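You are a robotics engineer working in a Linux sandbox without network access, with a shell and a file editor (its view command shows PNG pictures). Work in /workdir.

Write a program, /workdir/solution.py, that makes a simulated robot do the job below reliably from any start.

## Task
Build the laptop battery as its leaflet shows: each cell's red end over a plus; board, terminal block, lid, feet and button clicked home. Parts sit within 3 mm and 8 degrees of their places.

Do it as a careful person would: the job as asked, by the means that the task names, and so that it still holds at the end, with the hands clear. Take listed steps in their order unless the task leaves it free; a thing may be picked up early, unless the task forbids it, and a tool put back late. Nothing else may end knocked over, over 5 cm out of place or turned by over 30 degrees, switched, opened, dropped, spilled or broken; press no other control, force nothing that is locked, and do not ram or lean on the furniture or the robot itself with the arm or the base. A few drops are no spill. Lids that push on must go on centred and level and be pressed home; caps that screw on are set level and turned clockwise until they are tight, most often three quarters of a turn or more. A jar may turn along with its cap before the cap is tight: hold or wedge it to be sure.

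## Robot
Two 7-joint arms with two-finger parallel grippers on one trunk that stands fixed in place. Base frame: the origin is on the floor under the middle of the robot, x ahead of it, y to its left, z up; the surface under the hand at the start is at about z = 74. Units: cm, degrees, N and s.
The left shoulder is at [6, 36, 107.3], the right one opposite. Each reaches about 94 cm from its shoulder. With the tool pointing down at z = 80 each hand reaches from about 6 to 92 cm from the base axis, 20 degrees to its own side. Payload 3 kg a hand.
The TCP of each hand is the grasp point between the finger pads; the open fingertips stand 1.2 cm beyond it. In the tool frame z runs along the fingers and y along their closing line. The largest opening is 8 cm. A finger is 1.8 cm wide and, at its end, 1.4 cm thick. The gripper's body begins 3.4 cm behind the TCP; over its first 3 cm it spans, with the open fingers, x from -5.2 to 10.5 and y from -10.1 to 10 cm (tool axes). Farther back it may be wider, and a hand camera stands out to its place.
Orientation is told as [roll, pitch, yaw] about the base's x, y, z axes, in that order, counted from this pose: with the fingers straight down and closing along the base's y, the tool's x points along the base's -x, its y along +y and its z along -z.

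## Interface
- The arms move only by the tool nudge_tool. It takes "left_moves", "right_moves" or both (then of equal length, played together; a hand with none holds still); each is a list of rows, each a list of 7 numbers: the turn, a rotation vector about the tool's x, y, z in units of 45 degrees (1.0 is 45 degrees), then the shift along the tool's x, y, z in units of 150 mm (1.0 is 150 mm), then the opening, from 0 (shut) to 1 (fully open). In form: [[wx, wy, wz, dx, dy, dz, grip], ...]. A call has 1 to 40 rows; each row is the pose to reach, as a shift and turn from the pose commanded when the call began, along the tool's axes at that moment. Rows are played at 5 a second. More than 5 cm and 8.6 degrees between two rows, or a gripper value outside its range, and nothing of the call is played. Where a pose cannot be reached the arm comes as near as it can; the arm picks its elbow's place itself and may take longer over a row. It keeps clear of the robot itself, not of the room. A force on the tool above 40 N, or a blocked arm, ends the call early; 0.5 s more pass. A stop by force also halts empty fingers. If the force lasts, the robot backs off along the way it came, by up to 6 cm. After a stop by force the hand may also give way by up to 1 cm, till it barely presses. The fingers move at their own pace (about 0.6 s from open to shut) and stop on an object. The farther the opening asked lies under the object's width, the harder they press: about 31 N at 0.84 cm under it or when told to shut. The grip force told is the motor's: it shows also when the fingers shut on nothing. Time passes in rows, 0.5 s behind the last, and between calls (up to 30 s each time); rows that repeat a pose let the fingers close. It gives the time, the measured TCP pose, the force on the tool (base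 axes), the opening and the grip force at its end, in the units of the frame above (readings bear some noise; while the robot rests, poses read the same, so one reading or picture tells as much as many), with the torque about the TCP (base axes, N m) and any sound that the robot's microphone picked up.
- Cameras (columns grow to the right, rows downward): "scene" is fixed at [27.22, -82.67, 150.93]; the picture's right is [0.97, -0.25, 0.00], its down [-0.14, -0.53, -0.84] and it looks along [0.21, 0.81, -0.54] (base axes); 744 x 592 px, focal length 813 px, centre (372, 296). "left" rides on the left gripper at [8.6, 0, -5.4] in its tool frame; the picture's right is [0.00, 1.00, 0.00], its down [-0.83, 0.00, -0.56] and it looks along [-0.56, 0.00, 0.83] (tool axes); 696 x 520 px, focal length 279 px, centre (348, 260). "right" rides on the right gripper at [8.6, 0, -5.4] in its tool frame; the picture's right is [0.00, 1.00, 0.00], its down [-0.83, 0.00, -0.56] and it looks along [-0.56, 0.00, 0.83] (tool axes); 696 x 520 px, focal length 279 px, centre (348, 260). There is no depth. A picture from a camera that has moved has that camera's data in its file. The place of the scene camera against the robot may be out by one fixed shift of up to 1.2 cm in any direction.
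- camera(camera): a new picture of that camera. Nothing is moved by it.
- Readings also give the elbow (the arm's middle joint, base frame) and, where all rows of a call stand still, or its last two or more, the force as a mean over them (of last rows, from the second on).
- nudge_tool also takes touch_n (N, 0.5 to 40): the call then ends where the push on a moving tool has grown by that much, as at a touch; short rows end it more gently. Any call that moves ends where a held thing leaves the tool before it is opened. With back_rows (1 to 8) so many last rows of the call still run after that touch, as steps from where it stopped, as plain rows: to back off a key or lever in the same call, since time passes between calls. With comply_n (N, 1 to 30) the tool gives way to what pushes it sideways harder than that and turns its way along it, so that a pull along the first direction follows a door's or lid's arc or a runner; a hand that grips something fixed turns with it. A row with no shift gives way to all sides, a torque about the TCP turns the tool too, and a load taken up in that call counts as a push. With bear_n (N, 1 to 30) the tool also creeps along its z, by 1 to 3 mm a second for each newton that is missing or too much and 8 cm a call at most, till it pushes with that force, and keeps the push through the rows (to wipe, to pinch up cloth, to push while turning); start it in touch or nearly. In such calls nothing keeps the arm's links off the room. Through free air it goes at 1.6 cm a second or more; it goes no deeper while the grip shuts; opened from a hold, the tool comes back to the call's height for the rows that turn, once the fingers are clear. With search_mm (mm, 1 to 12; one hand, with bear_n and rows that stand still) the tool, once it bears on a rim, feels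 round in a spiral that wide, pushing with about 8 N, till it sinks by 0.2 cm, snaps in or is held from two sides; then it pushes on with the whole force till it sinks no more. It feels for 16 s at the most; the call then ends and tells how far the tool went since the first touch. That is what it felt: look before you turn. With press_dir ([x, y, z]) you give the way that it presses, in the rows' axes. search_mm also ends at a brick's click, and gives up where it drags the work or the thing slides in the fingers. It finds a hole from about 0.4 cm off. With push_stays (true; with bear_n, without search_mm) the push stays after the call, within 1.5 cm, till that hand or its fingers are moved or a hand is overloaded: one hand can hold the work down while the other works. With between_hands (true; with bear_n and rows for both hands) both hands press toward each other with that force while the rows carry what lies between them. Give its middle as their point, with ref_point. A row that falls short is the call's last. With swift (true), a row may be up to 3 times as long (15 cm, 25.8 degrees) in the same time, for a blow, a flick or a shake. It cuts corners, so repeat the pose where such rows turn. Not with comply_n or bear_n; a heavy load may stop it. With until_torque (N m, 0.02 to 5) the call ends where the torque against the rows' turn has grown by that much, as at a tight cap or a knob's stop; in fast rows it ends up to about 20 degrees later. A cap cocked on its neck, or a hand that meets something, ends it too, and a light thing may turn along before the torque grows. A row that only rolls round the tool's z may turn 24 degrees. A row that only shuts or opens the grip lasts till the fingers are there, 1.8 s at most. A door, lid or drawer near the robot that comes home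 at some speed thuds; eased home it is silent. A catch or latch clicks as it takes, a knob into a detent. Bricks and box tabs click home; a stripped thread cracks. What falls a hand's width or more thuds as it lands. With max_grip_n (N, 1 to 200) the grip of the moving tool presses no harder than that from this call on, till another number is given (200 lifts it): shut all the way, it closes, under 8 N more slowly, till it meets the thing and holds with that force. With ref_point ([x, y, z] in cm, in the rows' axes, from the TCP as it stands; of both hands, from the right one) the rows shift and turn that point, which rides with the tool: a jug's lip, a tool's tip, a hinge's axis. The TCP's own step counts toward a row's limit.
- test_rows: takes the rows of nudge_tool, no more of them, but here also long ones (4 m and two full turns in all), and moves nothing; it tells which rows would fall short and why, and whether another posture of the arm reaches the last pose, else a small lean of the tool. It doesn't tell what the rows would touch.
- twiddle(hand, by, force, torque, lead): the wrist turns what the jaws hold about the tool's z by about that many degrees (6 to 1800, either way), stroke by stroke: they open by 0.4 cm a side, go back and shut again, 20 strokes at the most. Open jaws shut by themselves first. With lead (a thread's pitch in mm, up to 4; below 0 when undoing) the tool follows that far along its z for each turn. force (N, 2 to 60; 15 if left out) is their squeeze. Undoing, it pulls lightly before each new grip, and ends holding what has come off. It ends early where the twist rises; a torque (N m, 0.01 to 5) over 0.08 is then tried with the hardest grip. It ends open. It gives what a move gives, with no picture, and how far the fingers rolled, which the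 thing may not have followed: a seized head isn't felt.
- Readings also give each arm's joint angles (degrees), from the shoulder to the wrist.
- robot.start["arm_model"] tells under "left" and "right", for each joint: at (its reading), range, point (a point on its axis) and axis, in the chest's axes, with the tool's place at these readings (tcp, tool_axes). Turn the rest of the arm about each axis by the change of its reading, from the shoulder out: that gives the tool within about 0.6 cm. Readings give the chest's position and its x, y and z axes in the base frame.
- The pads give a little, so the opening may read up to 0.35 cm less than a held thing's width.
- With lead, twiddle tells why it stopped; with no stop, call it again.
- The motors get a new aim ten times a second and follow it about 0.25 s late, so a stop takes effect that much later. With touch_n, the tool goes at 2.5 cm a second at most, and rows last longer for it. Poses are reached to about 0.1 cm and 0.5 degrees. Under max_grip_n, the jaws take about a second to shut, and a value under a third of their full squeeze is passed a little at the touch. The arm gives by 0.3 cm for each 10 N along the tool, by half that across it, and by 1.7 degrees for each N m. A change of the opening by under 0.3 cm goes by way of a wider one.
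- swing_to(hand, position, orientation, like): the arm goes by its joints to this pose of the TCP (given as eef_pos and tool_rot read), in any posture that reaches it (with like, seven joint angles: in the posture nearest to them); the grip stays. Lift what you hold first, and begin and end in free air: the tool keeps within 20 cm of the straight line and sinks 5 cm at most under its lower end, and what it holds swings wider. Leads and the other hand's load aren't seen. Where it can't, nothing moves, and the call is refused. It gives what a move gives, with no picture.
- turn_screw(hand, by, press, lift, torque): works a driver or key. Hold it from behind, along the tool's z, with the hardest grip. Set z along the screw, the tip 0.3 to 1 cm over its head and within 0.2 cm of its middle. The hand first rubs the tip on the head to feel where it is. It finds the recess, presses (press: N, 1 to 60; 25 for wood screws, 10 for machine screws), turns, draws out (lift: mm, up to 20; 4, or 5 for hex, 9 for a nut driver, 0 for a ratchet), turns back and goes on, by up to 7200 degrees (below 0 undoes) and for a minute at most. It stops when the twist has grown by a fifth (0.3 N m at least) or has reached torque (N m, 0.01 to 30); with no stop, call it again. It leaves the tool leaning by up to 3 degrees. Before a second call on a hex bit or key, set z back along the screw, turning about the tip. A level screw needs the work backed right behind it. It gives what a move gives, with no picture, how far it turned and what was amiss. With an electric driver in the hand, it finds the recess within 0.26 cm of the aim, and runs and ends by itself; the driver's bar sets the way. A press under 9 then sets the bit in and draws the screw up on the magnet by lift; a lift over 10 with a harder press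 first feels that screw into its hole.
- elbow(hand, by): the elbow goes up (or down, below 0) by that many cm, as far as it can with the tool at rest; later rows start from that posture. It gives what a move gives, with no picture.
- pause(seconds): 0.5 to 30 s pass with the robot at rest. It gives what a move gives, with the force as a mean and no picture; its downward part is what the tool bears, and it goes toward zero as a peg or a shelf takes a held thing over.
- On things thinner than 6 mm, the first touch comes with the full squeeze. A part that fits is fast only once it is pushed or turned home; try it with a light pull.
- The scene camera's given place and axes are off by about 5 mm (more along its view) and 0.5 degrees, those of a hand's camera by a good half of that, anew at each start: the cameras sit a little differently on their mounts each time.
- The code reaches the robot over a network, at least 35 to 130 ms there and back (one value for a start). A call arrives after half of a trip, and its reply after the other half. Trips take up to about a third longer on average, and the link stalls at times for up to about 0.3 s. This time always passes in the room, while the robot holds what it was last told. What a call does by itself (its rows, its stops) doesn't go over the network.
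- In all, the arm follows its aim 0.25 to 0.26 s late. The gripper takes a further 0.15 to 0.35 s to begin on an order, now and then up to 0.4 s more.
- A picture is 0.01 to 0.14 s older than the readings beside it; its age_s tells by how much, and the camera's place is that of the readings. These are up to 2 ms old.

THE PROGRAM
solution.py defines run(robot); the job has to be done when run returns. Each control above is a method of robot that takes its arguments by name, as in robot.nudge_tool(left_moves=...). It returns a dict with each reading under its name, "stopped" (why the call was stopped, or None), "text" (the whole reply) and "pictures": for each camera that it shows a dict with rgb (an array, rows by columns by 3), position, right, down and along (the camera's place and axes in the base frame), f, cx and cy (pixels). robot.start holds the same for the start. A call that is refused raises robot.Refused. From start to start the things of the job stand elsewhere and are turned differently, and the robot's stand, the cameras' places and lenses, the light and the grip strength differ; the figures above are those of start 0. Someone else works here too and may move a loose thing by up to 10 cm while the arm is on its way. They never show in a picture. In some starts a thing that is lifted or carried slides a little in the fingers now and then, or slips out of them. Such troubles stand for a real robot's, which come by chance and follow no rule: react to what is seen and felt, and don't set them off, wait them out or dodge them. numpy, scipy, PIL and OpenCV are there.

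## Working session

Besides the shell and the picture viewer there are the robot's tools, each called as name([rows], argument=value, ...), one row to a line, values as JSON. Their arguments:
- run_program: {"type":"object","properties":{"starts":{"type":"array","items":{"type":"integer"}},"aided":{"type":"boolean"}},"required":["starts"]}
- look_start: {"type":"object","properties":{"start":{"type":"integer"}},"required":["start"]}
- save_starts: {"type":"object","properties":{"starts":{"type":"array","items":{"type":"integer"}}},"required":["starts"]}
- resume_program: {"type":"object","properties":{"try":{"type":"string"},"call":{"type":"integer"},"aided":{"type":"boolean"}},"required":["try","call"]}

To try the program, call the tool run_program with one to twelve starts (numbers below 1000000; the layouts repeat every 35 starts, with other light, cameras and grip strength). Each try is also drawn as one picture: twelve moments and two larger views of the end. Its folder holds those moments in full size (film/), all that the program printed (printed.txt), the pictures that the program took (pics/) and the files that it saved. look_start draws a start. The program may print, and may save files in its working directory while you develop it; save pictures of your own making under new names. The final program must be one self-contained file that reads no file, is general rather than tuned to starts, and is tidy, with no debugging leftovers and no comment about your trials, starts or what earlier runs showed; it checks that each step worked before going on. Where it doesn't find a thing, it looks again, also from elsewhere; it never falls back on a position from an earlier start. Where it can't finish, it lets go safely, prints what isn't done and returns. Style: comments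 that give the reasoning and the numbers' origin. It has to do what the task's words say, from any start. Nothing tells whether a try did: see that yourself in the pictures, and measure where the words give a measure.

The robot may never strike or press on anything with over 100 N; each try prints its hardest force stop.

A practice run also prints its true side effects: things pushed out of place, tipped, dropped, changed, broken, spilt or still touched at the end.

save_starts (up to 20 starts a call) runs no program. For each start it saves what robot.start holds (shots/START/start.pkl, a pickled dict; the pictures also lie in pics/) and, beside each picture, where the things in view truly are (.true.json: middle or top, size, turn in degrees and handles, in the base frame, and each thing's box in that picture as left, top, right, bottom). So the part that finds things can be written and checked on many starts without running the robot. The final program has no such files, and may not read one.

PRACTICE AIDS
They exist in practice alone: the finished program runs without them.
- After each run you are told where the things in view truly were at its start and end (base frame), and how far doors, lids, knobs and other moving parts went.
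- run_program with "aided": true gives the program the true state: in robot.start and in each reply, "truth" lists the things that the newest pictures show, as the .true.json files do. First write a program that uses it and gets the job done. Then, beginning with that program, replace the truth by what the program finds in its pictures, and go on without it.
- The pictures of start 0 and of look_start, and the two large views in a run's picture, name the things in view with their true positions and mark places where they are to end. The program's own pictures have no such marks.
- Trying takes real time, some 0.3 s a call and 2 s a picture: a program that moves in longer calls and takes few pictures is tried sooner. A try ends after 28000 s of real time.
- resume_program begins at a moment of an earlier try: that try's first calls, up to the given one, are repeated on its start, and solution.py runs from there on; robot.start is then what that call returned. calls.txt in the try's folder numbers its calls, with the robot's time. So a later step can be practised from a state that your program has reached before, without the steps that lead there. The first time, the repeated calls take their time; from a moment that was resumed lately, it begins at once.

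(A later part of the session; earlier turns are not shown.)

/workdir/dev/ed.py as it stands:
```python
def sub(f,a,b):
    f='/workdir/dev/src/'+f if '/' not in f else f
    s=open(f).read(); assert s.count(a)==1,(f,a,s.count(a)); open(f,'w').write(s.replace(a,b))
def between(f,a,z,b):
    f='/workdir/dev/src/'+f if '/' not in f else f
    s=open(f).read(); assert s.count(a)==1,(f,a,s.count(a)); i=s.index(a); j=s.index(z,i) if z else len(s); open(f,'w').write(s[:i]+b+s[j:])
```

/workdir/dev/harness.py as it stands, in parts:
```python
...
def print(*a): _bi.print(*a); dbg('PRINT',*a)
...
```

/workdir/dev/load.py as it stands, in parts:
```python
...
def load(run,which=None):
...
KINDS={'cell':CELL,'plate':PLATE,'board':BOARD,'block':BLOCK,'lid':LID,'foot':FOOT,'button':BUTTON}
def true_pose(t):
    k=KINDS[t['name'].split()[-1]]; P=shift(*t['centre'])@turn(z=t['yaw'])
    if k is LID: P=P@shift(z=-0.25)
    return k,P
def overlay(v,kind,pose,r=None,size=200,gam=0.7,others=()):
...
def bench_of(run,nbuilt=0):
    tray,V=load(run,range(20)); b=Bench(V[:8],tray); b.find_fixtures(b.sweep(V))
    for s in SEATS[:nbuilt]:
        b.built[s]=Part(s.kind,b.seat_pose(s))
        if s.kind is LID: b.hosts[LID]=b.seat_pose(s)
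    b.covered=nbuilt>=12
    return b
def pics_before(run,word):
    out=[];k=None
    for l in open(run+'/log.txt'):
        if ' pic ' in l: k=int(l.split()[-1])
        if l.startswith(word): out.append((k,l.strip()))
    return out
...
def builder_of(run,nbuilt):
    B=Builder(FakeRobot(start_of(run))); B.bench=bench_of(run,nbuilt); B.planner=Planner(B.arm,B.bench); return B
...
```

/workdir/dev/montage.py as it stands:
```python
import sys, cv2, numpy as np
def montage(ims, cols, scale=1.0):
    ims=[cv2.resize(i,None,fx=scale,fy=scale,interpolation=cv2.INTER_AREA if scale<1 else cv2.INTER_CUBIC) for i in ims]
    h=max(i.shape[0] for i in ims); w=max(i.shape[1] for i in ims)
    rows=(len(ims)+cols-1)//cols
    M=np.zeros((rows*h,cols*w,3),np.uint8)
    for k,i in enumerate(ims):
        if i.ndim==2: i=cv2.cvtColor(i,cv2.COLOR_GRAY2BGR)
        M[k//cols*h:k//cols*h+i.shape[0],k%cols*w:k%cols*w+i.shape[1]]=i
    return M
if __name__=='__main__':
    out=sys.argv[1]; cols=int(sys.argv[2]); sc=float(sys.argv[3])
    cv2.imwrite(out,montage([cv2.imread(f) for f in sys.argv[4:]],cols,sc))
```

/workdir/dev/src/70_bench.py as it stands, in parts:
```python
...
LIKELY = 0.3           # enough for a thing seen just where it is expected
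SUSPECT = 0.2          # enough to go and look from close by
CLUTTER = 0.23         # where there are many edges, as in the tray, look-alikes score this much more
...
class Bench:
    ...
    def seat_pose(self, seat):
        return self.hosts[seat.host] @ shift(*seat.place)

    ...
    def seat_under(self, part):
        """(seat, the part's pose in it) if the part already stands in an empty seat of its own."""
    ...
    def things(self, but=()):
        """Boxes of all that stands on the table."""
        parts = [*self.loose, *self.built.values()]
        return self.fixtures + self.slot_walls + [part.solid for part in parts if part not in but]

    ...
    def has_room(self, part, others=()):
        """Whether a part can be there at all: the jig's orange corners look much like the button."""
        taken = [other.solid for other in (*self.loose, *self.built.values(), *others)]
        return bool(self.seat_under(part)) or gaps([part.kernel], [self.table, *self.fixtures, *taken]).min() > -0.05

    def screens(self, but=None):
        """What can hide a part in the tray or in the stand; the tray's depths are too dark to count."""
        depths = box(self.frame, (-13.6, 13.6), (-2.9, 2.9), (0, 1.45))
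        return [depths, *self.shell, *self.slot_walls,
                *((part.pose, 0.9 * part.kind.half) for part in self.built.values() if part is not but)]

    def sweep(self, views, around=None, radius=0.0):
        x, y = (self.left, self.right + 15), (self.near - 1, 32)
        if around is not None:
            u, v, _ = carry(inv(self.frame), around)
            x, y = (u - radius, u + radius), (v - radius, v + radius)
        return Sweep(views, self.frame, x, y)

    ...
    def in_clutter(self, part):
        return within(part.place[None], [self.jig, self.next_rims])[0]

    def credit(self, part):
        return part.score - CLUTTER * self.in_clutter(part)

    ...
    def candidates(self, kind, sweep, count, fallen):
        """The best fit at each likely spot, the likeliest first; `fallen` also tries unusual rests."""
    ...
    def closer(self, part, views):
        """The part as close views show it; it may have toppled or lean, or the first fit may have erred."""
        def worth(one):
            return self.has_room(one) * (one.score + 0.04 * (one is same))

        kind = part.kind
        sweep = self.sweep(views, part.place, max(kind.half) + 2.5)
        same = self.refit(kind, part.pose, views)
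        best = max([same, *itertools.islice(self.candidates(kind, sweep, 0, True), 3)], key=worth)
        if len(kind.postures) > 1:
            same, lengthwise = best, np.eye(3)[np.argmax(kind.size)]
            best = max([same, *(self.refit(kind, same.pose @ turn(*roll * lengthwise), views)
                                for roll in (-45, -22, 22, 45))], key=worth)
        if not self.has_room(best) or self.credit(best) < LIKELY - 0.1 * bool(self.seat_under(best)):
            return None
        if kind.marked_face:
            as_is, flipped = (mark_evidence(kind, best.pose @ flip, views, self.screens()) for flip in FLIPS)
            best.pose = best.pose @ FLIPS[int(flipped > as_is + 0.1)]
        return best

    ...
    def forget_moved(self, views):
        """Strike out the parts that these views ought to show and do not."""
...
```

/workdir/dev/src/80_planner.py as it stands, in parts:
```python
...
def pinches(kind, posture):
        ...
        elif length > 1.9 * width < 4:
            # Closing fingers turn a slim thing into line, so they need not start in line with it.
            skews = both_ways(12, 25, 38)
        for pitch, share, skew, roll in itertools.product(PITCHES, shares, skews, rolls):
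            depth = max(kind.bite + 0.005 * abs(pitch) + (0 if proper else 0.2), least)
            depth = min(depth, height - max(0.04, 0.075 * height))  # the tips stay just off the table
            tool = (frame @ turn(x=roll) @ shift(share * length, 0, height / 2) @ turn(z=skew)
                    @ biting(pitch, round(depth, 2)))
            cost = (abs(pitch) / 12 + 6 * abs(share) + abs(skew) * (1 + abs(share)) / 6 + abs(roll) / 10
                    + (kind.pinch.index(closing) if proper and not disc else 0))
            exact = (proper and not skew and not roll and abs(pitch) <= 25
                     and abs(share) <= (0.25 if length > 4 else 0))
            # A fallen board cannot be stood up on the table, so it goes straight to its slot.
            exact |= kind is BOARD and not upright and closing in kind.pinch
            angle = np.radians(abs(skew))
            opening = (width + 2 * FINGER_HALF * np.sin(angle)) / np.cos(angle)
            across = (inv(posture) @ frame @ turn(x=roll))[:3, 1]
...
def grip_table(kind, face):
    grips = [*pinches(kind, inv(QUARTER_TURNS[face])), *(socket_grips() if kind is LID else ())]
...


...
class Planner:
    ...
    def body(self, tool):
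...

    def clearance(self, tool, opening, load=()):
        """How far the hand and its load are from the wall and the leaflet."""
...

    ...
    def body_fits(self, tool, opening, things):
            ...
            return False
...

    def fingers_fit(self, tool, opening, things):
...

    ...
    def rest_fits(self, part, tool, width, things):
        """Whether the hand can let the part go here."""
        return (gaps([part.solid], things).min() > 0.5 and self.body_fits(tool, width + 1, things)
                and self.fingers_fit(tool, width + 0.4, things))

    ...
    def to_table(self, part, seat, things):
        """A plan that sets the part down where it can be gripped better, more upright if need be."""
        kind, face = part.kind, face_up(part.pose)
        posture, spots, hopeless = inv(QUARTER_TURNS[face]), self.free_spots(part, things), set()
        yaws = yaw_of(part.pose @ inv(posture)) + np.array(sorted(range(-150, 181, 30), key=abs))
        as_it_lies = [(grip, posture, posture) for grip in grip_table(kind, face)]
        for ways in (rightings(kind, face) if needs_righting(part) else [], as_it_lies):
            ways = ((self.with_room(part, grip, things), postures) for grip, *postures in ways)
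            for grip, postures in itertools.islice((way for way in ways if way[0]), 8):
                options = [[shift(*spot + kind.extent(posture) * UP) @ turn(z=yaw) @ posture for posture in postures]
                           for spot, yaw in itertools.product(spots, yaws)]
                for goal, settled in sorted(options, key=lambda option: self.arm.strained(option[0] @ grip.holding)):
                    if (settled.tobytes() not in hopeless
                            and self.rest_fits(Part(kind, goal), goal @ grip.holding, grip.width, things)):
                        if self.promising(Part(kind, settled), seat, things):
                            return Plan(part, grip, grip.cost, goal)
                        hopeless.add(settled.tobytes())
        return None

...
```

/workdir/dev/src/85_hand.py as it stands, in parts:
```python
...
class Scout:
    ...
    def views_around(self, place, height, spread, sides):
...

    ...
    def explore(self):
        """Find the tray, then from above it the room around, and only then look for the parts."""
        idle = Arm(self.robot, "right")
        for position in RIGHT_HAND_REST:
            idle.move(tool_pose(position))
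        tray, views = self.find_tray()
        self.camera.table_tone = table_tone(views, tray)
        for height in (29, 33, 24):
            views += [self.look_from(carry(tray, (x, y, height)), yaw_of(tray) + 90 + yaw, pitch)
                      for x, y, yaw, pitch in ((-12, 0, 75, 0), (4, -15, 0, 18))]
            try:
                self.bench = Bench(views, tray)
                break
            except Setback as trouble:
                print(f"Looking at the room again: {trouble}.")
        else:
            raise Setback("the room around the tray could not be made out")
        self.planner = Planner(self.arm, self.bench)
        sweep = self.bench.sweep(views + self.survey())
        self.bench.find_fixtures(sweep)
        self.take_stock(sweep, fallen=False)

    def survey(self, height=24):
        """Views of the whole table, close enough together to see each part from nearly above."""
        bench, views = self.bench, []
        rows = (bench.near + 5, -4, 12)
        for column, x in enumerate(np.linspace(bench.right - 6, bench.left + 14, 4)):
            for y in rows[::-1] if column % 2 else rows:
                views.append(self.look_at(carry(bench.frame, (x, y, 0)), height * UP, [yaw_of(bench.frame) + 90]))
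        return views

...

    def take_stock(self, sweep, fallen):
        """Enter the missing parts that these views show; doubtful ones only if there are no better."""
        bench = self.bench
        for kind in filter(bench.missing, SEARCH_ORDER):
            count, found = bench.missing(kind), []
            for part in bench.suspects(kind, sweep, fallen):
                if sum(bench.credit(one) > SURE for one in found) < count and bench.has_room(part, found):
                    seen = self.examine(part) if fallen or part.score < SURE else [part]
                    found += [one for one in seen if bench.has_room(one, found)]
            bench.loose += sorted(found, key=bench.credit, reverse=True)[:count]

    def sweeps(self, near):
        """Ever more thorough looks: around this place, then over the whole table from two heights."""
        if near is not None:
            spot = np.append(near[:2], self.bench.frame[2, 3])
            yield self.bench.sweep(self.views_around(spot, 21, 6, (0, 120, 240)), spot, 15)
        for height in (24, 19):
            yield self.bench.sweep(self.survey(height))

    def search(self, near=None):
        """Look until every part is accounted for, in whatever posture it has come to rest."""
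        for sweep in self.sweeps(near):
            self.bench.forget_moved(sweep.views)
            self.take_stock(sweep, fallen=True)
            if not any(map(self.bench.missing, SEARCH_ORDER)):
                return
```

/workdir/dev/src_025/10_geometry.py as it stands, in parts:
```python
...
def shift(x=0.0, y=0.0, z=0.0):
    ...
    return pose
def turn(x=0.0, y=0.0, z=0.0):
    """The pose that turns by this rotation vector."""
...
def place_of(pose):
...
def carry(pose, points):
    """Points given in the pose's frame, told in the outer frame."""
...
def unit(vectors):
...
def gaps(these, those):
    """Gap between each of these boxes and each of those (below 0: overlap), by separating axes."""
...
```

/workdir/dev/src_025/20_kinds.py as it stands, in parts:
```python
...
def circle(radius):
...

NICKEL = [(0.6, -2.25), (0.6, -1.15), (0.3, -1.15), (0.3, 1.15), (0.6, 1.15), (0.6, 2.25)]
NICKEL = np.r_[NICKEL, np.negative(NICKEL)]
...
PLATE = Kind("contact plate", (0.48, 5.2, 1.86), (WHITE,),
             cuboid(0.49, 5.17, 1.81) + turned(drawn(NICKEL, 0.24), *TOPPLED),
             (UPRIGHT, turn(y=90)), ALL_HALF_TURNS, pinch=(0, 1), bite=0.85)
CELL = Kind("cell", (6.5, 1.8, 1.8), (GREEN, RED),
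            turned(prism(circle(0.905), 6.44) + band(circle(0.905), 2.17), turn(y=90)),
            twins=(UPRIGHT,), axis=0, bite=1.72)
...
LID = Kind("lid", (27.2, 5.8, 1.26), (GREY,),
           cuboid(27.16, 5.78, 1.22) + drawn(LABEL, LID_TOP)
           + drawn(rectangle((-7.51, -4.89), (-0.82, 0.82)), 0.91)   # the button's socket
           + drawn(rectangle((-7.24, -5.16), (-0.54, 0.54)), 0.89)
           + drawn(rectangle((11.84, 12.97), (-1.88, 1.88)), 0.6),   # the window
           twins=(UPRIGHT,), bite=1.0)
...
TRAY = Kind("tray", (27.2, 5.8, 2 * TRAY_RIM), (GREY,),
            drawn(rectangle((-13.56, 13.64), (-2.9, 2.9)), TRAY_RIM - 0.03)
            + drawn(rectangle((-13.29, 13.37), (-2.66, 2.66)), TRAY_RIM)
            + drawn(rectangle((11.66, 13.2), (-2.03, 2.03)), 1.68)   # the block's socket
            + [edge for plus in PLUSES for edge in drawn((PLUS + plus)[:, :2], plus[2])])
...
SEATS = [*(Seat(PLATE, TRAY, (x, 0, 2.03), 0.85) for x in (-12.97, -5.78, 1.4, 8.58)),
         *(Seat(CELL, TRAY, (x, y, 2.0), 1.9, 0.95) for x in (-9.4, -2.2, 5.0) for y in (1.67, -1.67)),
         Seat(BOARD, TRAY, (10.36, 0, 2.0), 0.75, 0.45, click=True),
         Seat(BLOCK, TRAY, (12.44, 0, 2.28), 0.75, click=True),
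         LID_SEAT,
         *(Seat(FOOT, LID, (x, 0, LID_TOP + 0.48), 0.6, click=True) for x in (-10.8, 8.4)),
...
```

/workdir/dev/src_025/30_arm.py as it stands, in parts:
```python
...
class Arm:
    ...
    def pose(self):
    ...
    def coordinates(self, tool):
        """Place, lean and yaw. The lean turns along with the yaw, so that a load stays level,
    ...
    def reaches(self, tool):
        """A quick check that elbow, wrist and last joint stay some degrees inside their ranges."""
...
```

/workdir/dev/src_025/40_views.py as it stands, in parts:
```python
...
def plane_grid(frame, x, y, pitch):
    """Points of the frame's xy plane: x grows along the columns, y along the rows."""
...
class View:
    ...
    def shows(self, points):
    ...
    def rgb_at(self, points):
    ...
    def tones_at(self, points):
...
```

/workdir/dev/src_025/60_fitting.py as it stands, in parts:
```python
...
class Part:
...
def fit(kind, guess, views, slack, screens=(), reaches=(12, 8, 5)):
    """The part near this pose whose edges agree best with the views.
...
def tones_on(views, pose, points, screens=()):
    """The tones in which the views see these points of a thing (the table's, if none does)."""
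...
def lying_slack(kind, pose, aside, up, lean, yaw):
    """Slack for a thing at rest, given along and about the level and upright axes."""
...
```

View /workdir/out/a.png

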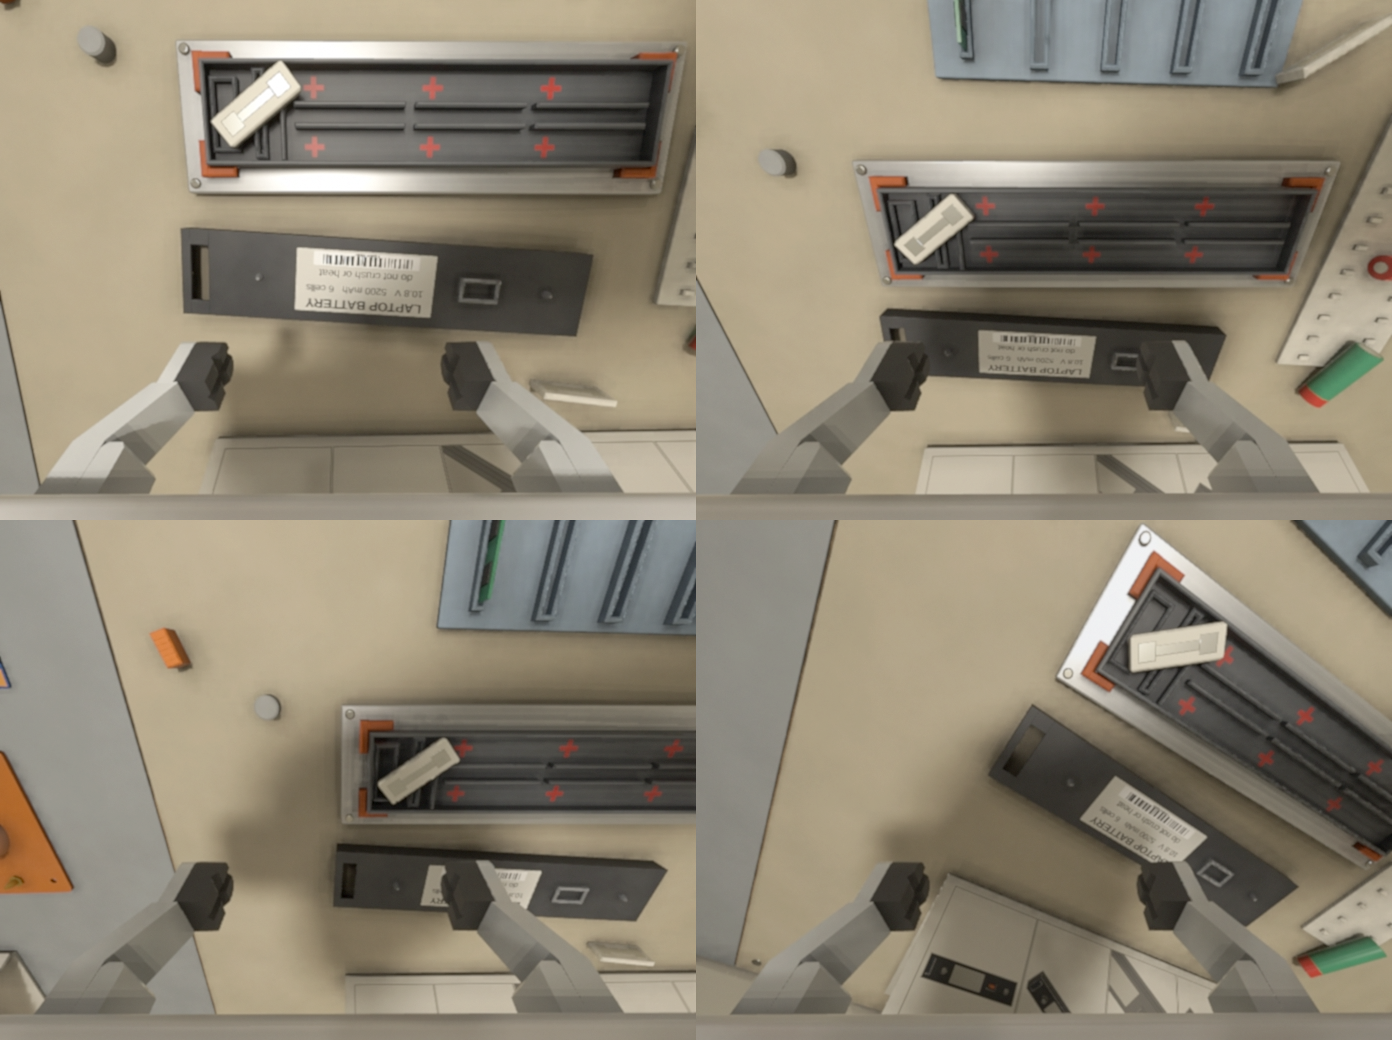

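```bash
cd /workdir && cat > /tmp/t.py <<'EOF'
exec(open('dev/load.py').read())
from collections import defaultdict
A=defaultdict(list)
for run in sorted(glob.glob('runs/02[35]_*')):
    n=sum(1 for _ in open(run+'/views.jsonl'))
    tray,V=load(run,list(range(0,n,3)))
    for v in V:
        if v.k<6:
            pts=plane_grid(tray@shift(z=1.3),(-13,13),(-2.3,2.3),0.3).reshape(-1,3); t=v.tones_at(pts)[v.shows(pts)][:,0]
            if len(t): A['tray'].append(np.percentile(t,(10,50,90)))
        for t in v.truth or []:
            nm=t['name'].split()[-1]
            if nm not in KINDS or t['name']=='top plate' or t['name']=='computer board' or t['tilt']>3: continue
            k,P=true_pose(t)
            if norm(v.eye-place_of(P))>27: continue
            pts=carry(P,k.core if k is not LID else [(x,y,0.6) for x in (-12,-9,7,10) for y in (-2,0,2)]); ok=v.shows(pts)
            if ok.mean()<0.9: continue
            inside=abs(carry(inv(tray),t['centre'])[:2]); inside=inside[0]<14 and inside[1]<3
            A[nm+(' in' if inside else '')].append(np.percentile(v.tones_at(pts)[ok][:,0],(10,50,90)))
for k,v in sorted(A.items()):
    v=np.array(v); print('%-10s'%k,len(v),'p10:',np.percentile(v[:,0],(2,20,50)),'median:',np.percentile(v[:,1],(2,20,50,80,98)),'p90:',np.percentile(v[:,2],(50,80,98)))
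B=builder_of('runs/027_start152',9); b=B.bench; P=B.planner
p=Part(CELL,shift(74.8,50.46,75.1)@turn(z=82)@turn(y=4)); th=b.things()
for g in grip_table(CELL,0)[:6]:
    t=p.pose@g.tool; print(g.width,g.spare,B.arm.coordinates(t),P.body_fits(t,g.opening+.4,[p.solid,*th]),P.clearance(t,g.opening),gaps(P.body(t),b.tall).argmin(0),B.arm.reaches(t),P.fingers_fit(shift(z=g.spare)@t,g.opening+.4,th))
print(b.trivets[0])
EOF
OMP_NUM_THREADS=1 python /tmp/t.py
```

```text
block      117 p10: [-1.42 -1.27 -1.01] median: [-1.29 -1.06 -0.84 -0.44 -0.14] p90: [-0.38 -0.14  0.14]
block in   89 p10: [-2.09 -1.96 -1.47] median: [-1.75 -1.47 -0.96 -0.67 -0.36] p90: [-0.58 -0.37  0.03]
board      100 p10: [-1.67 -1.57 -1.44] median: [-1.38 -1.27 -1.17 -0.89 -0.01] p90: [-0.86 -0.48  0.13]
board in   118 p10: [-2.38 -2.15 -1.52] median: [-1.99 -1.83 -1.23 -0.87 -0.47] p90: [-0.7  -0.29  0.4 ]
button     161 p10: [-1.48 -1.21 -1.05] median: [-1.23 -0.88 -0.62 -0.26  0.03] p90: [-0.32 -0.13  0.09]
button in  18 p10: [-1.75 -1.42 -1.32] median: [-1.28 -1.09 -0.8  -0.65 -0.53] p90: [-0.69 -0.53 -0.46]
cell       264 p10: [-1.23 -0.97 -0.78] median: [-0.99 -0.76 -0.6  -0.33 -0.13] p90: [-0.46 -0.12  0.23]
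cell in    623 p10: [-1.66 -1.28 -0.97] median: [-1.42 -0.94 -0.69 -0.26  0.38] p90: [-0.41  0.07  0.53]
foot       328 p10: [-1.24 -0.97 -0.72] median: [-0.77 -0.43 -0.21  0.1   0.24] p90: [-0.01  0.17  0.27]
foot in    117 p10: [-1.56 -1.13 -0.69] median: [-1.23 -0.83 -0.55 -0.12  0.12] p90: [-0.37  0.05  0.21]
lid        46 p10: [-1.31 -1.21 -1.14] median: [-1.12 -1.   -0.92 -0.76 -0.55] p90: [-0.67 -0.54 -0.41]
lid in     26 p10: [-1.48 -1.39 -1.29] median: [-1.05 -1.   -0.91 -0.61 -0.48] p90: [-0.54 -0.37 -0.31]
plate      91 p10: [-0.79 -0.57 -0.3 ] median: [-0.62 -0.34 -0.1   0.28  0.51] p90: [0.27 0.44 0.57]
plate in   760 p10: [-1.83 -1.46 -1.17] median: [-1.51 -1.16 -0.72 -0.23  0.31] p90: [-0.25  0.05  0.47]
tray       48 p10: [-1.73 -1.52 -1.36] median: [-1.14 -1.01 -0.89 -0.76 -0.51] p90: [-0.5  -0.42 -0.34]
1.8 0.615 [74.8  50.49 75.58 -0.    4.    0.   82.  ] False -0.4049998286872354 [4 0] True True
6.5 1.385 [  74.8    50.49   75.58    4.     -0.      0.   -188.  ] False -0.9473057617916787 [0 2] False True
1.800000000000001 0.615 [ 74.8   50.49  75.58   0.    -4.     0.   -98.  ] False -1.4184716924008889 [2 0] True True
6.5 1.385 [74.8  50.49 75.58 -4.   -0.    0.   -8.  ] False -0.9473057617916769 [0 1] True True
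1.8 0.615 [74.81 50.54 75.68 -0.   11.    0.   82.  ] False -0.8701051409043927 [4 0] True True
1.8 0.615 [74.8  50.46 75.68  0.   -3.    0.   82.  ] False -0.16789640243757997 [1 0] True True
(array([[ 0.01,  1.  ,  0.  , 62.97],
       [-1.  ,  0.01,  0.  , 43.93],
       [ 0.  ,  0.  ,  1.  , 74.32],
       [ 0.  ,  0.  ,  0.  ,  1.  ]]), array([ 4.2 , 12.  ,  0.33]))
```

```bash
cd /workdir && cat > /tmp/t.py <<'EOF'
exec(open('dev/load.py').read())
run='runs/027_start160'; b=bench_of(run,0); ims=[]
for word,c in (('EXAMINED contact plate [58.34',(58.34,5.13,76.06)),('EXAMINED contact plate [59.02',(59.02,6.68,76.47))):
    k=[k for k,l in pics_before(run,word)][0]
    V=load(run,range(k-3,k+1))[1]
    sw=b.sweep(V,np.array(c),5.1)
    for p in itertools.islice(b.candidates(PLATE,sw,0,True),3):
        print(p.place,p.pose[:3,0],round(p.support,2),round(p.tint,2),round(p.score,2),b.has_room(p),gaps([p.kernel],b.fixtures).min())
    p=next(b.candidates(PLATE,sw,0,True))
    ims+=[overlay(v,PLATE,p.pose,size=300) for v in V]
    for v in V:
        t=tones_on([v],p.pose,PLATE.core); f=fit(PLATE,p.pose,[v],lying_slack(PLATE,p.pose,0.01,0.01,0.1,0.1),b.screens()); print('   ',np.median(t,0),round(f.support,2),round(f.tint,2))
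cv2.imwrite('out/a.png',montage(ims,4))
EOF
OMP_NUM_THREADS=1 python /tmp/t.py; cat dev/t_false.py; grep -n "EXAMINED\|PLAN\|PRINT" runs/027_start160/log.txt | tail -22 | cut -c1-120
```

```text
[58.35  5.11 76.08] [-0.11 -0.07 -0.99] 0.44 0.77 0.44 True 0.2971577423614722
[54.34  7.58 77.32] [0.99 0.11 0.06] 0.16 0.63 0.16 True 1.6850098537742513
[58.78  6.53 75.83] [-0.02 -1.    0.02] 0.25 0.56 0.25 True 0.0009787783179255882
    [ 0.54 -0.07  0.14] 0.38 0.47
    [ 0.21 -0.05  0.09] 0.44 0.9
    [-0.15 -0.03  0.03] 0.52 0.9
    [ 0.4  -0.05  0.1 ] 0.46 0.79
[58.35  5.1  76.05] [-0.12 -0.08 -0.99] 0.48 0.78 0.48 True 0.27688806437649527
[58.6   2.97 75.58] [ 0.03 -0.07 -1.  ] 0.23 0.49 0.23 False -0.20821143606230696
[58.92  6.87 75.94] [-0.01 -1.    0.03] 0.2 0.52 0.2 True -0.2501122188592272
    [ 0.16 -0.04  0.08] 0.51 0.95
    [ 0.58 -0.07  0.16] 0.46 0.39
    [ 0.43 -0.05  0.1 ] 0.46 0.82
    [ 0.2  -0.04  0.07] 0.53 0.94
exec(open('dev/load.py').read())
ims=[]
for run in SURVEYS[int(sys.argv[1])::2][:5]:
    tray,V=load(run); s=start_of(run); T=[(*true_pose(t),t) for t in truth(s)]
    line='%2d'%s; B=Bench(V,tray)
    S=B.sweep(V); B.find_fixtures(S)
    for k in SEARCH_ORDER: B.take_stock(k,S)
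    t0=time.time()
    for k in SEARCH_ORDER:
        C=list(itertools.islice(B.candidates(k,S,1,True),12))
        taken=[B.table]+[p.solid for p in B.loose]
        F=[c for c in C if gaps([c.kernel],taken).min()>0]
        W=[c for c in C if any(p.kind is k and norm(p.place-c.place)<1.5 and (norm(p.place-c.place)>.25 or abs(c.pose[2,2])<0.9) for p in B.loose)]
        line+=' |%s'%k.name.split()[-1]
        if F:
            f=max(F,key=lambda c:c.score); line+=' %.2f'%f.score
            if f.score>.36: ims+=[overlay(v,k,f.pose,size=120) for v in nearest_views(V,f.place,2)]
        line+=''.join(' W%.2f'%w.score for w in W)
    print(line.replace(' 0.',' .'),round(time.time()-t0),len(S.charts),flush=True)
if ims: cv2.imwrite('out/%s.png'%'ab'[int(sys.argv[1])],montage(ims[:32],8))
487:EXAMINED contact plate [ 42.69 -23.73  75.05] 0.41
496:EXAMINED contact plate [58.87 25.39 77.56] 0.34
516:EXAMINED contact plate [58.65 21.   77.23] 0.41
564:EXAMINED board [46.35  7.98 75.39] 0.49 [46.36  7.95 75.4 ] [0. 0. 1.] 0.65
573:EXAMINED contact plate [58.26  5.14 76.07] 0.46
582:EXAMINED contact plate [56.59  4.69 75.77] 0.26
591:EXAMINED contact plate [ 42.43 -25.12  75.07] 0.22
600:EXAMINED contact plate [59.72 29.74 76.44] 0.22
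648:EXAMINED contact plate [62.71 38.79 75.22] 0.31
657:EXAMINED contact plate [58.23  5.1  76.15] 0.44
666:EXAMINED contact plate [58.86 25.43 77.69] 0.37
675:EXAMINED contact plate [58.67 10.95 78.42] 0.29
693:EXAMINED contact plate [59.15  5.91 78.05] 0.34
741:EXAMINED board [46.34  7.95 75.4 ] 0.55 [46.31  7.95 75.4 ] [0. 0. 1.] 0.65
750:EXAMINED contact plate [58.28  5.13 76.07] 0.48
759:EXAMINED contact plate [ 42.71 -23.99  75.1 ] 0.41
768:EXAMINED contact plate [56.9   2.43 77.83] 0.22
816:EXAMINED contact plate [58.24  5.12 76.15] 0.46
825:EXAMINED contact plate [58.64 10.93 78.48] 0.3
834:EXAMINED contact plate [ 42.74 -23.76  75.04] 0.25
843:EXAMINED contact plate [58.25  6.97 76.22] 0.2
845:PRINT Not built in: contact plate, cell, cell, cell, cell, cell, cell, board, terminal block, lid, foot, foot, butto
```

View /workdir/out/a.png

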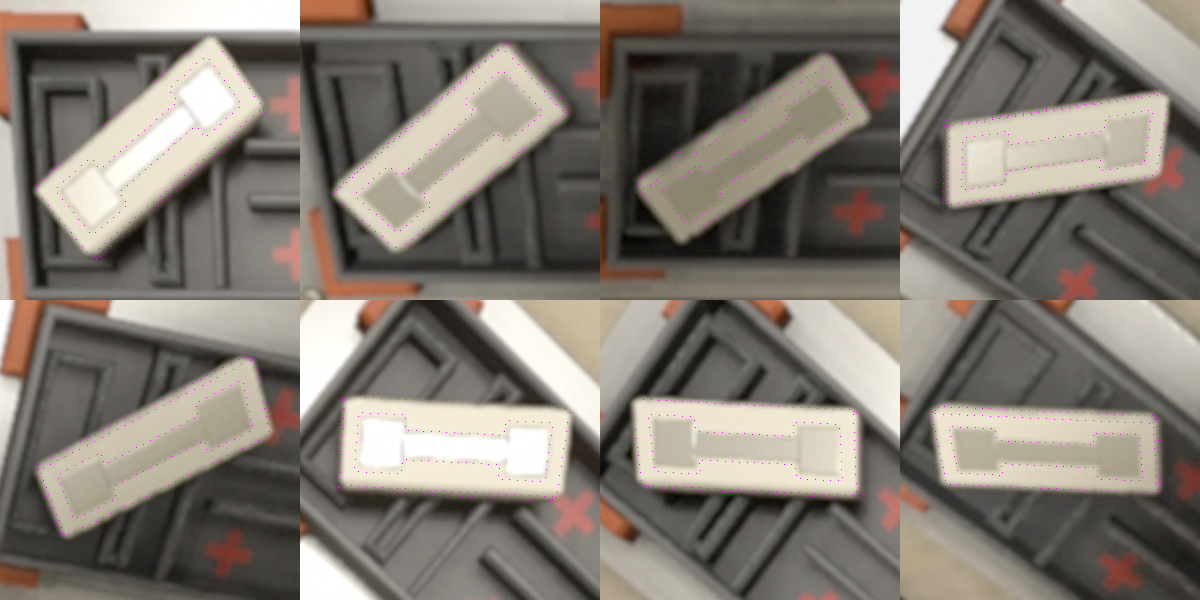

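```bash
cd /workdir && cat > /tmp/t.py <<'EOF'
exec(open('dev/load.py').read())
import re
ims=[]
def face(v,pose,z=0.24):
    side=np.sign((v.eye-place_of(pose))@pose[:3,0])
    F=pose@shift(side*z)@turn(y=90)
    g=plane_grid(F,(-1.2,1.2),(-3,3),0.02); im=np.clip(v.rgb_at(g)[...,::-1],0,255).astype(np.uint8).copy()
    for q in NICKEL: cv2.circle(im,(int((q[0]+1.2)/0.02),int((q[1]+3)/0.02)),2,(255,0,255),-1)
    return im
for run in sorted(glob.glob('runs/02[67]_*')):
    L=[(k,l) for k,l in pics_before(run,'EXAMINED contact plate') if l.count('[')==3][:2]
    if not L: continue
    b=bench_of(run,0)
    for k,l in L:
        c=np.array(re.findall(r'\[(.*?)\]',l)[1].split(),float); V=load(run,range(k-3,k+1))[1]
        p=max(itertools.islice(b.candidates(PLATE,b.sweep(V,c,5.1),0,True),2),key=lambda p:p.score)
        cs=[unit(v.eye-p.place)@p.pose[:3,0] for v in V]
        for v in {V[int(np.argmax(cs))],V[int(np.argmin(cs))]}:
            if abs(unit(v.eye-p.place)@p.pose[:3,0])>0.35: ims.append(face(v,p.pose))
        print(run[5:],round(p.score,2),np.round(cs,1),len(ims))
cv2.imwrite('out/a.png',montage(ims[:33],11))
EOF
OMP_NUM_THREADS=1 python /tmp/t.py
```

```text
026_start141 0.64 [ 0.4  0.  -0.4  0. ] 2
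026_start141 0.66 [ 0.4  0.  -0.4  0. ] 4
026_start143 0.53 [-0.9 -0.9 -0.9 -0.9] 6
026_start143 0.57 [-0.9 -0.9 -0.9 -0.9] 8
026_start147 0.62 [ 0.4  0.2 -0.3 -0. ] 9
026_start147 0.59 [-0.4 -0.   0.4 -0. ] 11
026_start148 0.57 [ 0.4  0.  -0.4 -0. ] 13
027_start152 0.54 [-0.9 -0.9 -0.9 -0.9] 15
027_start152 0.56 [ 0.4  0.  -0.4  0. ] 17
027_start157 0.55 [-0.9 -0.9 -0.9 -0.9] 19
027_start157 0.6 [-0.4 -0.   0.4 -0. ] 21
027_start158 0.56 [-0.4 -0.   0.4 -0. ] 23
027_start159 0.82 [ 0.4 -0.  -0.4 -0. ] 25
027_start161 0.6 [-0.9 -0.9 -0.9 -0.9] 27
027_start161 0.58 [-0.9 -0.9 -0.9 -0.9] 29
027_start162 0.63 [ 0.4 -0.  -0.4 -0. ] 31
```

View /workdir/out/a.png

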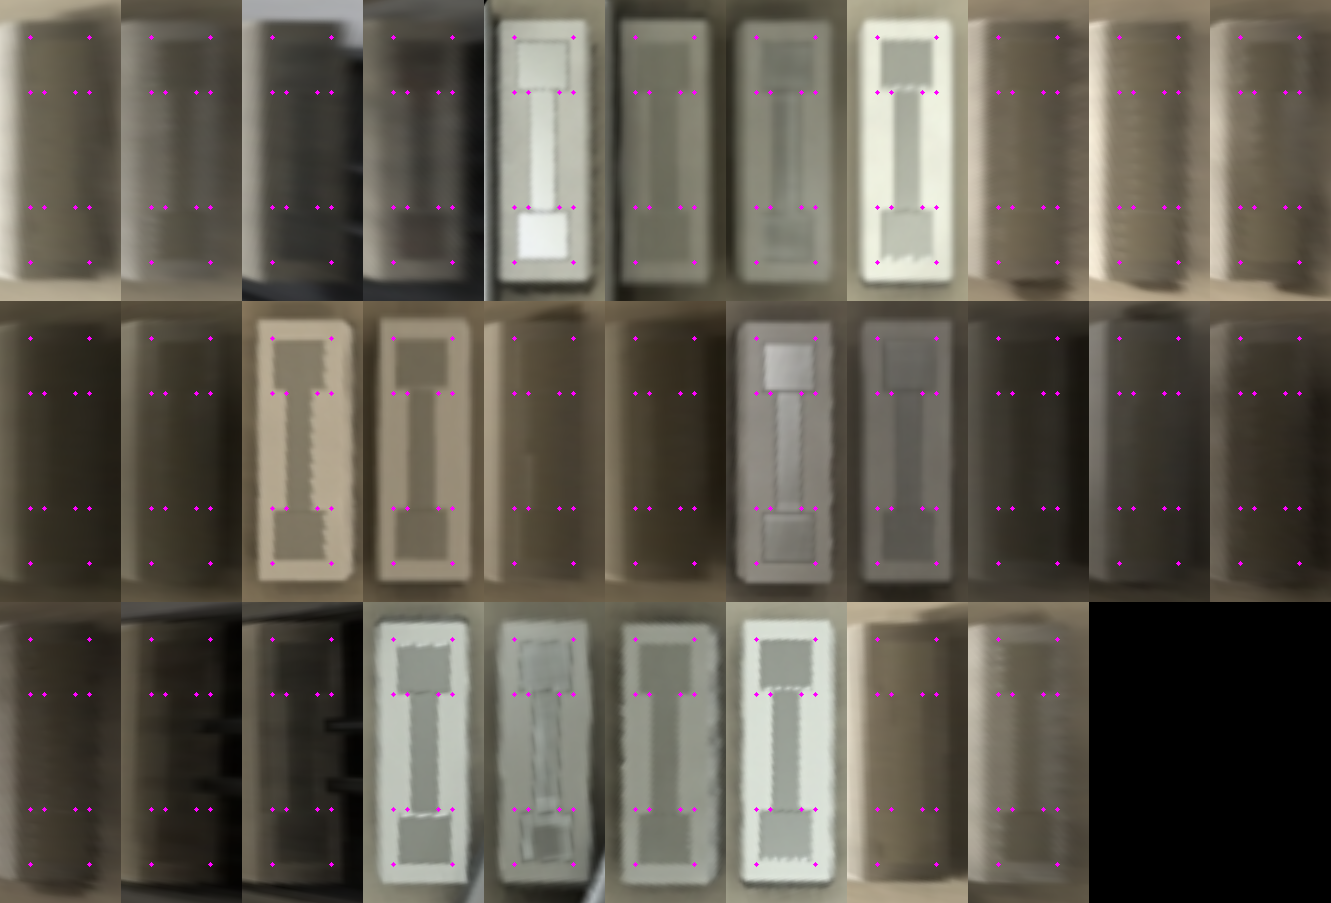

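```bash
cd /workdir && cat > /tmp/e4.py <<'EOF'
exec(open('dev/ed.py').read())
sub('20_kinds.py','[(0.6, -2.25), (0.6, -1.15), (0.3, -1.15), (0.3, 1.15), (0.6, 1.15), (0.6, 2.25)]','[(0.5, -2.2), (0.5, -1.2), (0.26, -1.2), (0.26, 1.2), (0.5, 1.2), (0.5, 2.2)]')
sub('80_planner.py','''        """Whether the hand can let the part go here."""''','''        """Whether the hand can let the part go here; if a fingertip touches first, the part falls a little."""''')
sub('80_planner.py','and self.fingers_fit(tool, width + 0.4, things))','and self.fingers_fit(shift(z=0.3) @ tool, width + 0.4, things))')
sub('80_planner.py','abs(roll) / 10','abs(roll) / 6')
sub('80_planner.py','if way[0]), 8)','if way[0]), 30)')
EOF
python /tmp/e4.py; cat > dev/t_ghost.py <<'EOF'
exec(open('dev/load.py').read())
import re
LIKELY0=LIKELY
for run in sorted(glob.glob('runs/02[03567]_*'))[int(sys.argv[1])::2]:
    tray=np.load(run+'/cal.npz')['tray']; k=None; nb=0; todo=[]
    for l in open(run+'/log.txt'):
        if ' pic ' in l: k=int(l.split()[-1])
        if l.startswith('FINGERTIP'): nb+=1
        if l.startswith('EXAMINED'):
            c=np.array(re.findall(r'\[(.*?)\]',l)[0].split(),float); u,v,_=carry(inv(tray),c)
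            if (abs(u)<17 and abs(v)<6) or u>36: todo.append((k,min(nb,16),KINDS[l.split(' [')[0].split()[-1]],c,l.count('[')==3,l.split()[-1]))
    if not todo: continue
    b=bench_of(run,0)
    for k,nb,kind,c,ok,old in todo[:9]:
        b.built={}; b.hosts={TRAY:b.frame}
        for s in SEATS[:nb]:
            b.built[s]=Part(s.kind,b.seat_pose(s))
            if s.kind is LID: b.hosts[LID]=b.seat_pose(s)
        V=load(run,range(k-3,k+1))[1]
        C=[p for p in itertools.islice(b.candidates(kind,b.sweep(V,c,max(kind.half)+2.5),0,True),3) if b.has_room(p)]
        if not C: continue
        p=max(C,key=lambda p:p.score); LIKELY=-1; p=b.closer(p,V); LIKELY=LIKELY0
        if p: print(run[5:],k,nb,kind.name.split()[-1],carry(inv(tray),p.place).round(1),'OK '+old if ok else '--','%.2f'%p.score,'clut' if b.in_clutter(p) else '','seat' if b.seat_under(p) else '','gap %.2f'%gaps([p.solid],b.things()+[b.table]).min(),flush=True)
EOF
(OMP_NUM_THREADS=1 python dev/t_ghost.py 0 > out/g0.txt &  OMP_NUM_THREADS=1 python dev/t_ghost.py 1 > out/g1.txt; wait); cat out/g0.txt out/g1.txt | sed 's/_start/:/' | sort -k4,4 -s
```

```text
026:148 88 11 block [12.5  0.   2.5] OK 0.73 0.72 clut seat gap -0.44
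020:36 111 10 board [10.3  0.   2. ] OK 0.63 0.63 clut seat gap -0.41
023:91 124 10 board [-9.8 -0.5  4.2] -- 0.38 clut  gap 0.12
023:91 128 10 board [-9.5  2.7  1.9] -- 0.43 clut  gap -0.13
025:127 106 15 button [-7.8 -5.1  0.6] OK 0.64 0.63   gap -0.02
027:161 168 12 button [-13.2  -4.6   4.4] -- 0.03   gap 1.38
020:39 153 9 cell [-2.   1.7  3.3] -- 0.39 clut  gap -0.62
020:39 169 9 cell [-2.1 -1.8  3.5] -- 0.42 clut  gap -0.68
020:39 173 9 cell [-2.  -1.7  3.5] -- 0.41 clut  gap -0.71
020:39 177 9 cell [-3.1  1.7  3.4] -- 0.39 clut  gap -0.50
020:39 181 9 cell [-2.1  1.7  3.3] -- 0.41 clut  gap -0.61
020:39 188 9 cell [-3.  -1.5  3.4] -- 0.40 clut  gap -0.51
020:39 204 9 cell [-3.3  1.7  3.4] -- 0.41 clut  gap -0.65
020:44 71 8 cell [-2.   1.6  3.5] -- 0.32 clut  gap -0.60
020:44 87 8 cell [-2.2 -1.7  3.5] -- 0.41 clut  gap -0.67
020:44 99 8 cell [-10.   -0.4   4.1] -- 0.05 clut  gap 0.17
020:44 115 8 cell [-3.1 -1.7  3.4] -- 0.34 clut  gap -0.60
020:44 137 9 cell [-3.2 -1.7  3.4] -- 0.39 clut  gap -0.43
020:44 141 9 cell [-2.   1.7  3.6] -- 0.52 clut  gap -0.26
020:44 157 9 cell [-2.1 -1.7  3.5] -- 0.34 clut  gap -0.63
020:44 177 9 cell [-2.   1.5  3.7] -- 0.35 clut  gap -0.40
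025:109 52 5 cell [-9.4 -1.7  2. ] OK 0.69 0.70 clut seat gap 0.01
020:68 67 9 cell [-2.  -1.8  3.8] -- 0.27 clut  gap -0.45
027:159 106 14 foot [12.1  5.4  0.4] OK 0.74 0.74   gap -0.29
023:91 187 12 lid [ 0.1 -0.   2.7] OK 0.7 0.71 clut seat gap -1.48
027:160 27 0 plate [10.5 -0.3  2.1] -- 0.57 clut  gap -0.08
027:160 43 0 plate [10.4 -0.3  2.1] -- 0.52 clut  gap -0.02
027:160 47 0 plate [10.5 -0.3  2.1] -- 0.54 clut  gap 0.01
027:160 51 0 plate [10.4 -0.3  2. ] -- 0.54 clut  gap -0.07
027:160 55 0 plate [ 36.9 -13.4   0.7] -- 0.11   gap -0.26
027:160 71 0 plate [10.5 -0.3  2.1] -- 0.53 clut  gap 0.01
027:160 79 0 plate [10.4 -0.3  2.1] -- 0.54 clut  gap -0.05
027:160 83 0 plate [10.4 -0.3  2.1] -- 0.57 clut  gap -0.00
023:91 42 1 plate [-9.4 -7.4  0.6] -- 0.58   gap -0.01
023:91 46 1 plate [-9.4 -7.4  0.5] -- 0.57   gap -0.01
023:91 50 1 plate [-9.4 -7.4  0.5] -- 0.61   gap -0.00
023:95 27 0 plate [8.1 4.4 1.5] OK 0.62 0.77 clut  gap 0.05
023:95 43 1 plate [-5.8  0.   2. ] OK 0.8 0.84 clut seat gap -0.74
026:141 37 2 plate [ 5.8 -0.8  2.7] OK 0.68 0.71 clut  gap -0.07
026:143 27 0 plate [-16.5  -1.3   0.3] OK 0.53 0.63   gap -0.02
027:159 34 2 plate [ 1.4 -0.1  2. ] OK 0.82 0.84 clut seat gap -0.75
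```

```bash
cd /workdir && cat > /tmp/e5.py <<'EOF'
exec(open('dev/ed.py').read())
sub('70_bench.py','''        if not self.has_room(best) or self.credit(best) < LIKELY - 0.1 * bool(self.seat_under(best)):''','''        if not self.has_room(best) or best.score < LIKELY:''')
sub('70_bench.py','''        return part.score - CLUTTER * self.in_clutter(part)''','''        """Its score, less what a look-alike would gain at its place; few of those stand right in a seat."""
        return part.score - CLUTTER * self.in_clutter(part) / (2 if self.seat_under(part) else 1)''')
sub('85_hand.py','def take_stock(self, sweep, fallen):','def take_stock(self, sweep, least, fallen):')
sub('85_hand.py','self.take_stock(sweep, fallen=False)','self.take_stock(sweep, LIKELY, fallen=False)')
sub('85_hand.py','found += [one for one in seen if bench.has_room(one, found)]','found += [one for one in seen if bench.credit(one) > least and bench.has_room(one, found)]')
between('85_hand.py','    def sweeps(self, near):','            if not any(map(self.bench.missing','''    def sweeps(self, near):
        """Ever more thorough looks, around this place and then over the whole table, each with the
        credit that a find needs. What has not turned up elsewhere by the last one may well be doubtful."""
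        bench, spot = self.bench, np.append(near[:2], self.bench.frame[2, 3])
        yield bench.sweep(self.views_around(spot, 21, 6, (0, 120, 240)), spot, 15), LIKELY
        yield bench.sweep(self.survey(24)), LIKELY
        yield bench.sweep(self.survey(19)), SUSPECT

    def search(self, near):
        """Look until every part is accounted for, in whatever posture it has come to rest."""
        for sweep, least in self.sweeps(near):
            self.bench.forget_moved(sweep.views)
            self.take_stock(sweep, least, fallen=True)
''')
sub('85_hand.py','def survey(self, height=24):','def survey(self, height):')
sub('85_hand.py','views + self.survey())','views + self.survey(24))')
EOF
python /tmp/e5.py; ./mk; for s in 157 159; do echo == $s; grep -B4 "no free way\|no way to" runs/027_start$s/log.txt | grep -v "THERE\| pic " | sed -E 's/ F \[[^]]*\]//' | cut -c1-150; done
```

```text
== 157
  . 230 t425 {'touch_n': 4.0} [62.45, 68.71, 76.15] [-0.1, -24.6, 126.8] w 3.2 q [0, 52, -29, 97, -1, 42, 108] e 40   
  . 231 t426 {'touch_n': 4.0} [62.5, 68.69, 75.67] [-0.1, -24.6, 126.8] w 3.2 q [0, 53, -29, 96, -1, 42, 108] e 40   
  . 232 t428  [62.49, 68.69, 75.66] [-0.1, -24.6, 126.8] w 1.75 q [0, 53, -29, 96, -1, 42, 108] e 40   
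  . 233 t430  [62.36, 68.73, 79.71] [-0.1, -24.6, 126.8] w 1.75 q [2, 48, -31, 98, -2, 44, 107] e 39   
PRINT Looking again, as there is no free way.
--
  . 313 t580 {'touch_n': 4.0} [62.54, 68.73, 76.21] [0.2, -24.9, 126.8] w 3.21 q [0, 53, -29, 96, -2, 43, 108] e 40   
  . 314 t581 {'touch_n': 4.0} [62.56, 68.7, 75.67] [-0.3, -24.7, 127.1] w 3.21 q [0, 53, -29, 96, -1, 42, 108] e 40   
  . 315 t583  [62.54, 68.71, 75.65] [-0.2, -24.7, 127.1] w 1.74 q [0, 53, -29, 96, -1, 42, 108] e 40   
  . 316 t584  [62.58, 68.72, 79.79] [-0.3, -24.7, 127.1] w 1.74 q [2, 48, -30, 98, -2, 45, 108] e 40   
PRINT Looking again, as there is no free way.
== 159
  . 150 t266 {'touch_n': 4.0} [48.66, 16.96, 78.2] [-0.1, 0.1, -90.0] w 0.0 q [46, 23, -18, 141, 23, 18, -83] e 24 in row 14 (left hand): the force on
FINGERTIP contact plate 0.0 0
  . 151 t267  [48.65, 16.97, 79.21] [-0.1, 0.1, -90.0] w 0.0 q [47, 22, -19, 142, 22, 19, -82] e 24   
PLAN cell True 0.88 [  66.99   48.28   75.39    0.     -0.06    0.   -107.65] 1.8
PRINT Looking again, as there is no free way.
--
  . 329 t608  [50.33, 20.58, 79.32] [0.0, -0.2, -90.2] w 0.01 q [30, 20, -9, 142, 11, 18, -79] e 28   
  . 330 t612 {'touch_n': 4.0} [50.39, 20.55, 78.13] [0.0, -0.2, -90.2] w 0.01 q [29, 23, -8, 141, 11, 16, -79] e 27 in row 16 (left hand): the force o
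FINGERTIP cell -0.01 0
  . 331 t613  [50.34, 20.56, 79.33] [0.0, -0.2, -90.2] w 0.01 q [30, 20, -9, 142, 10, 18, -79] e 28   
PRINT Looking again, as there is no way to grip a cell.
--
  . 345 t632  [43.99, 53.69, 85.52] [0.0, 12.2, -59.8] w 7.98 q [3, 5, -26, 151, -22, 28, -63] e 39   
EXAMINED cell [32.45 58.45 74.9 ] 0.78 [32.45 58.46 74.9 ] [ 0. -0.  1.] 0.78
PLAN cell False 5.34 [ 32.57  58.34  75.95   8.26 -24.85   0.    99.04] 1.8
PRINT Looking again, as there is no free way.
```

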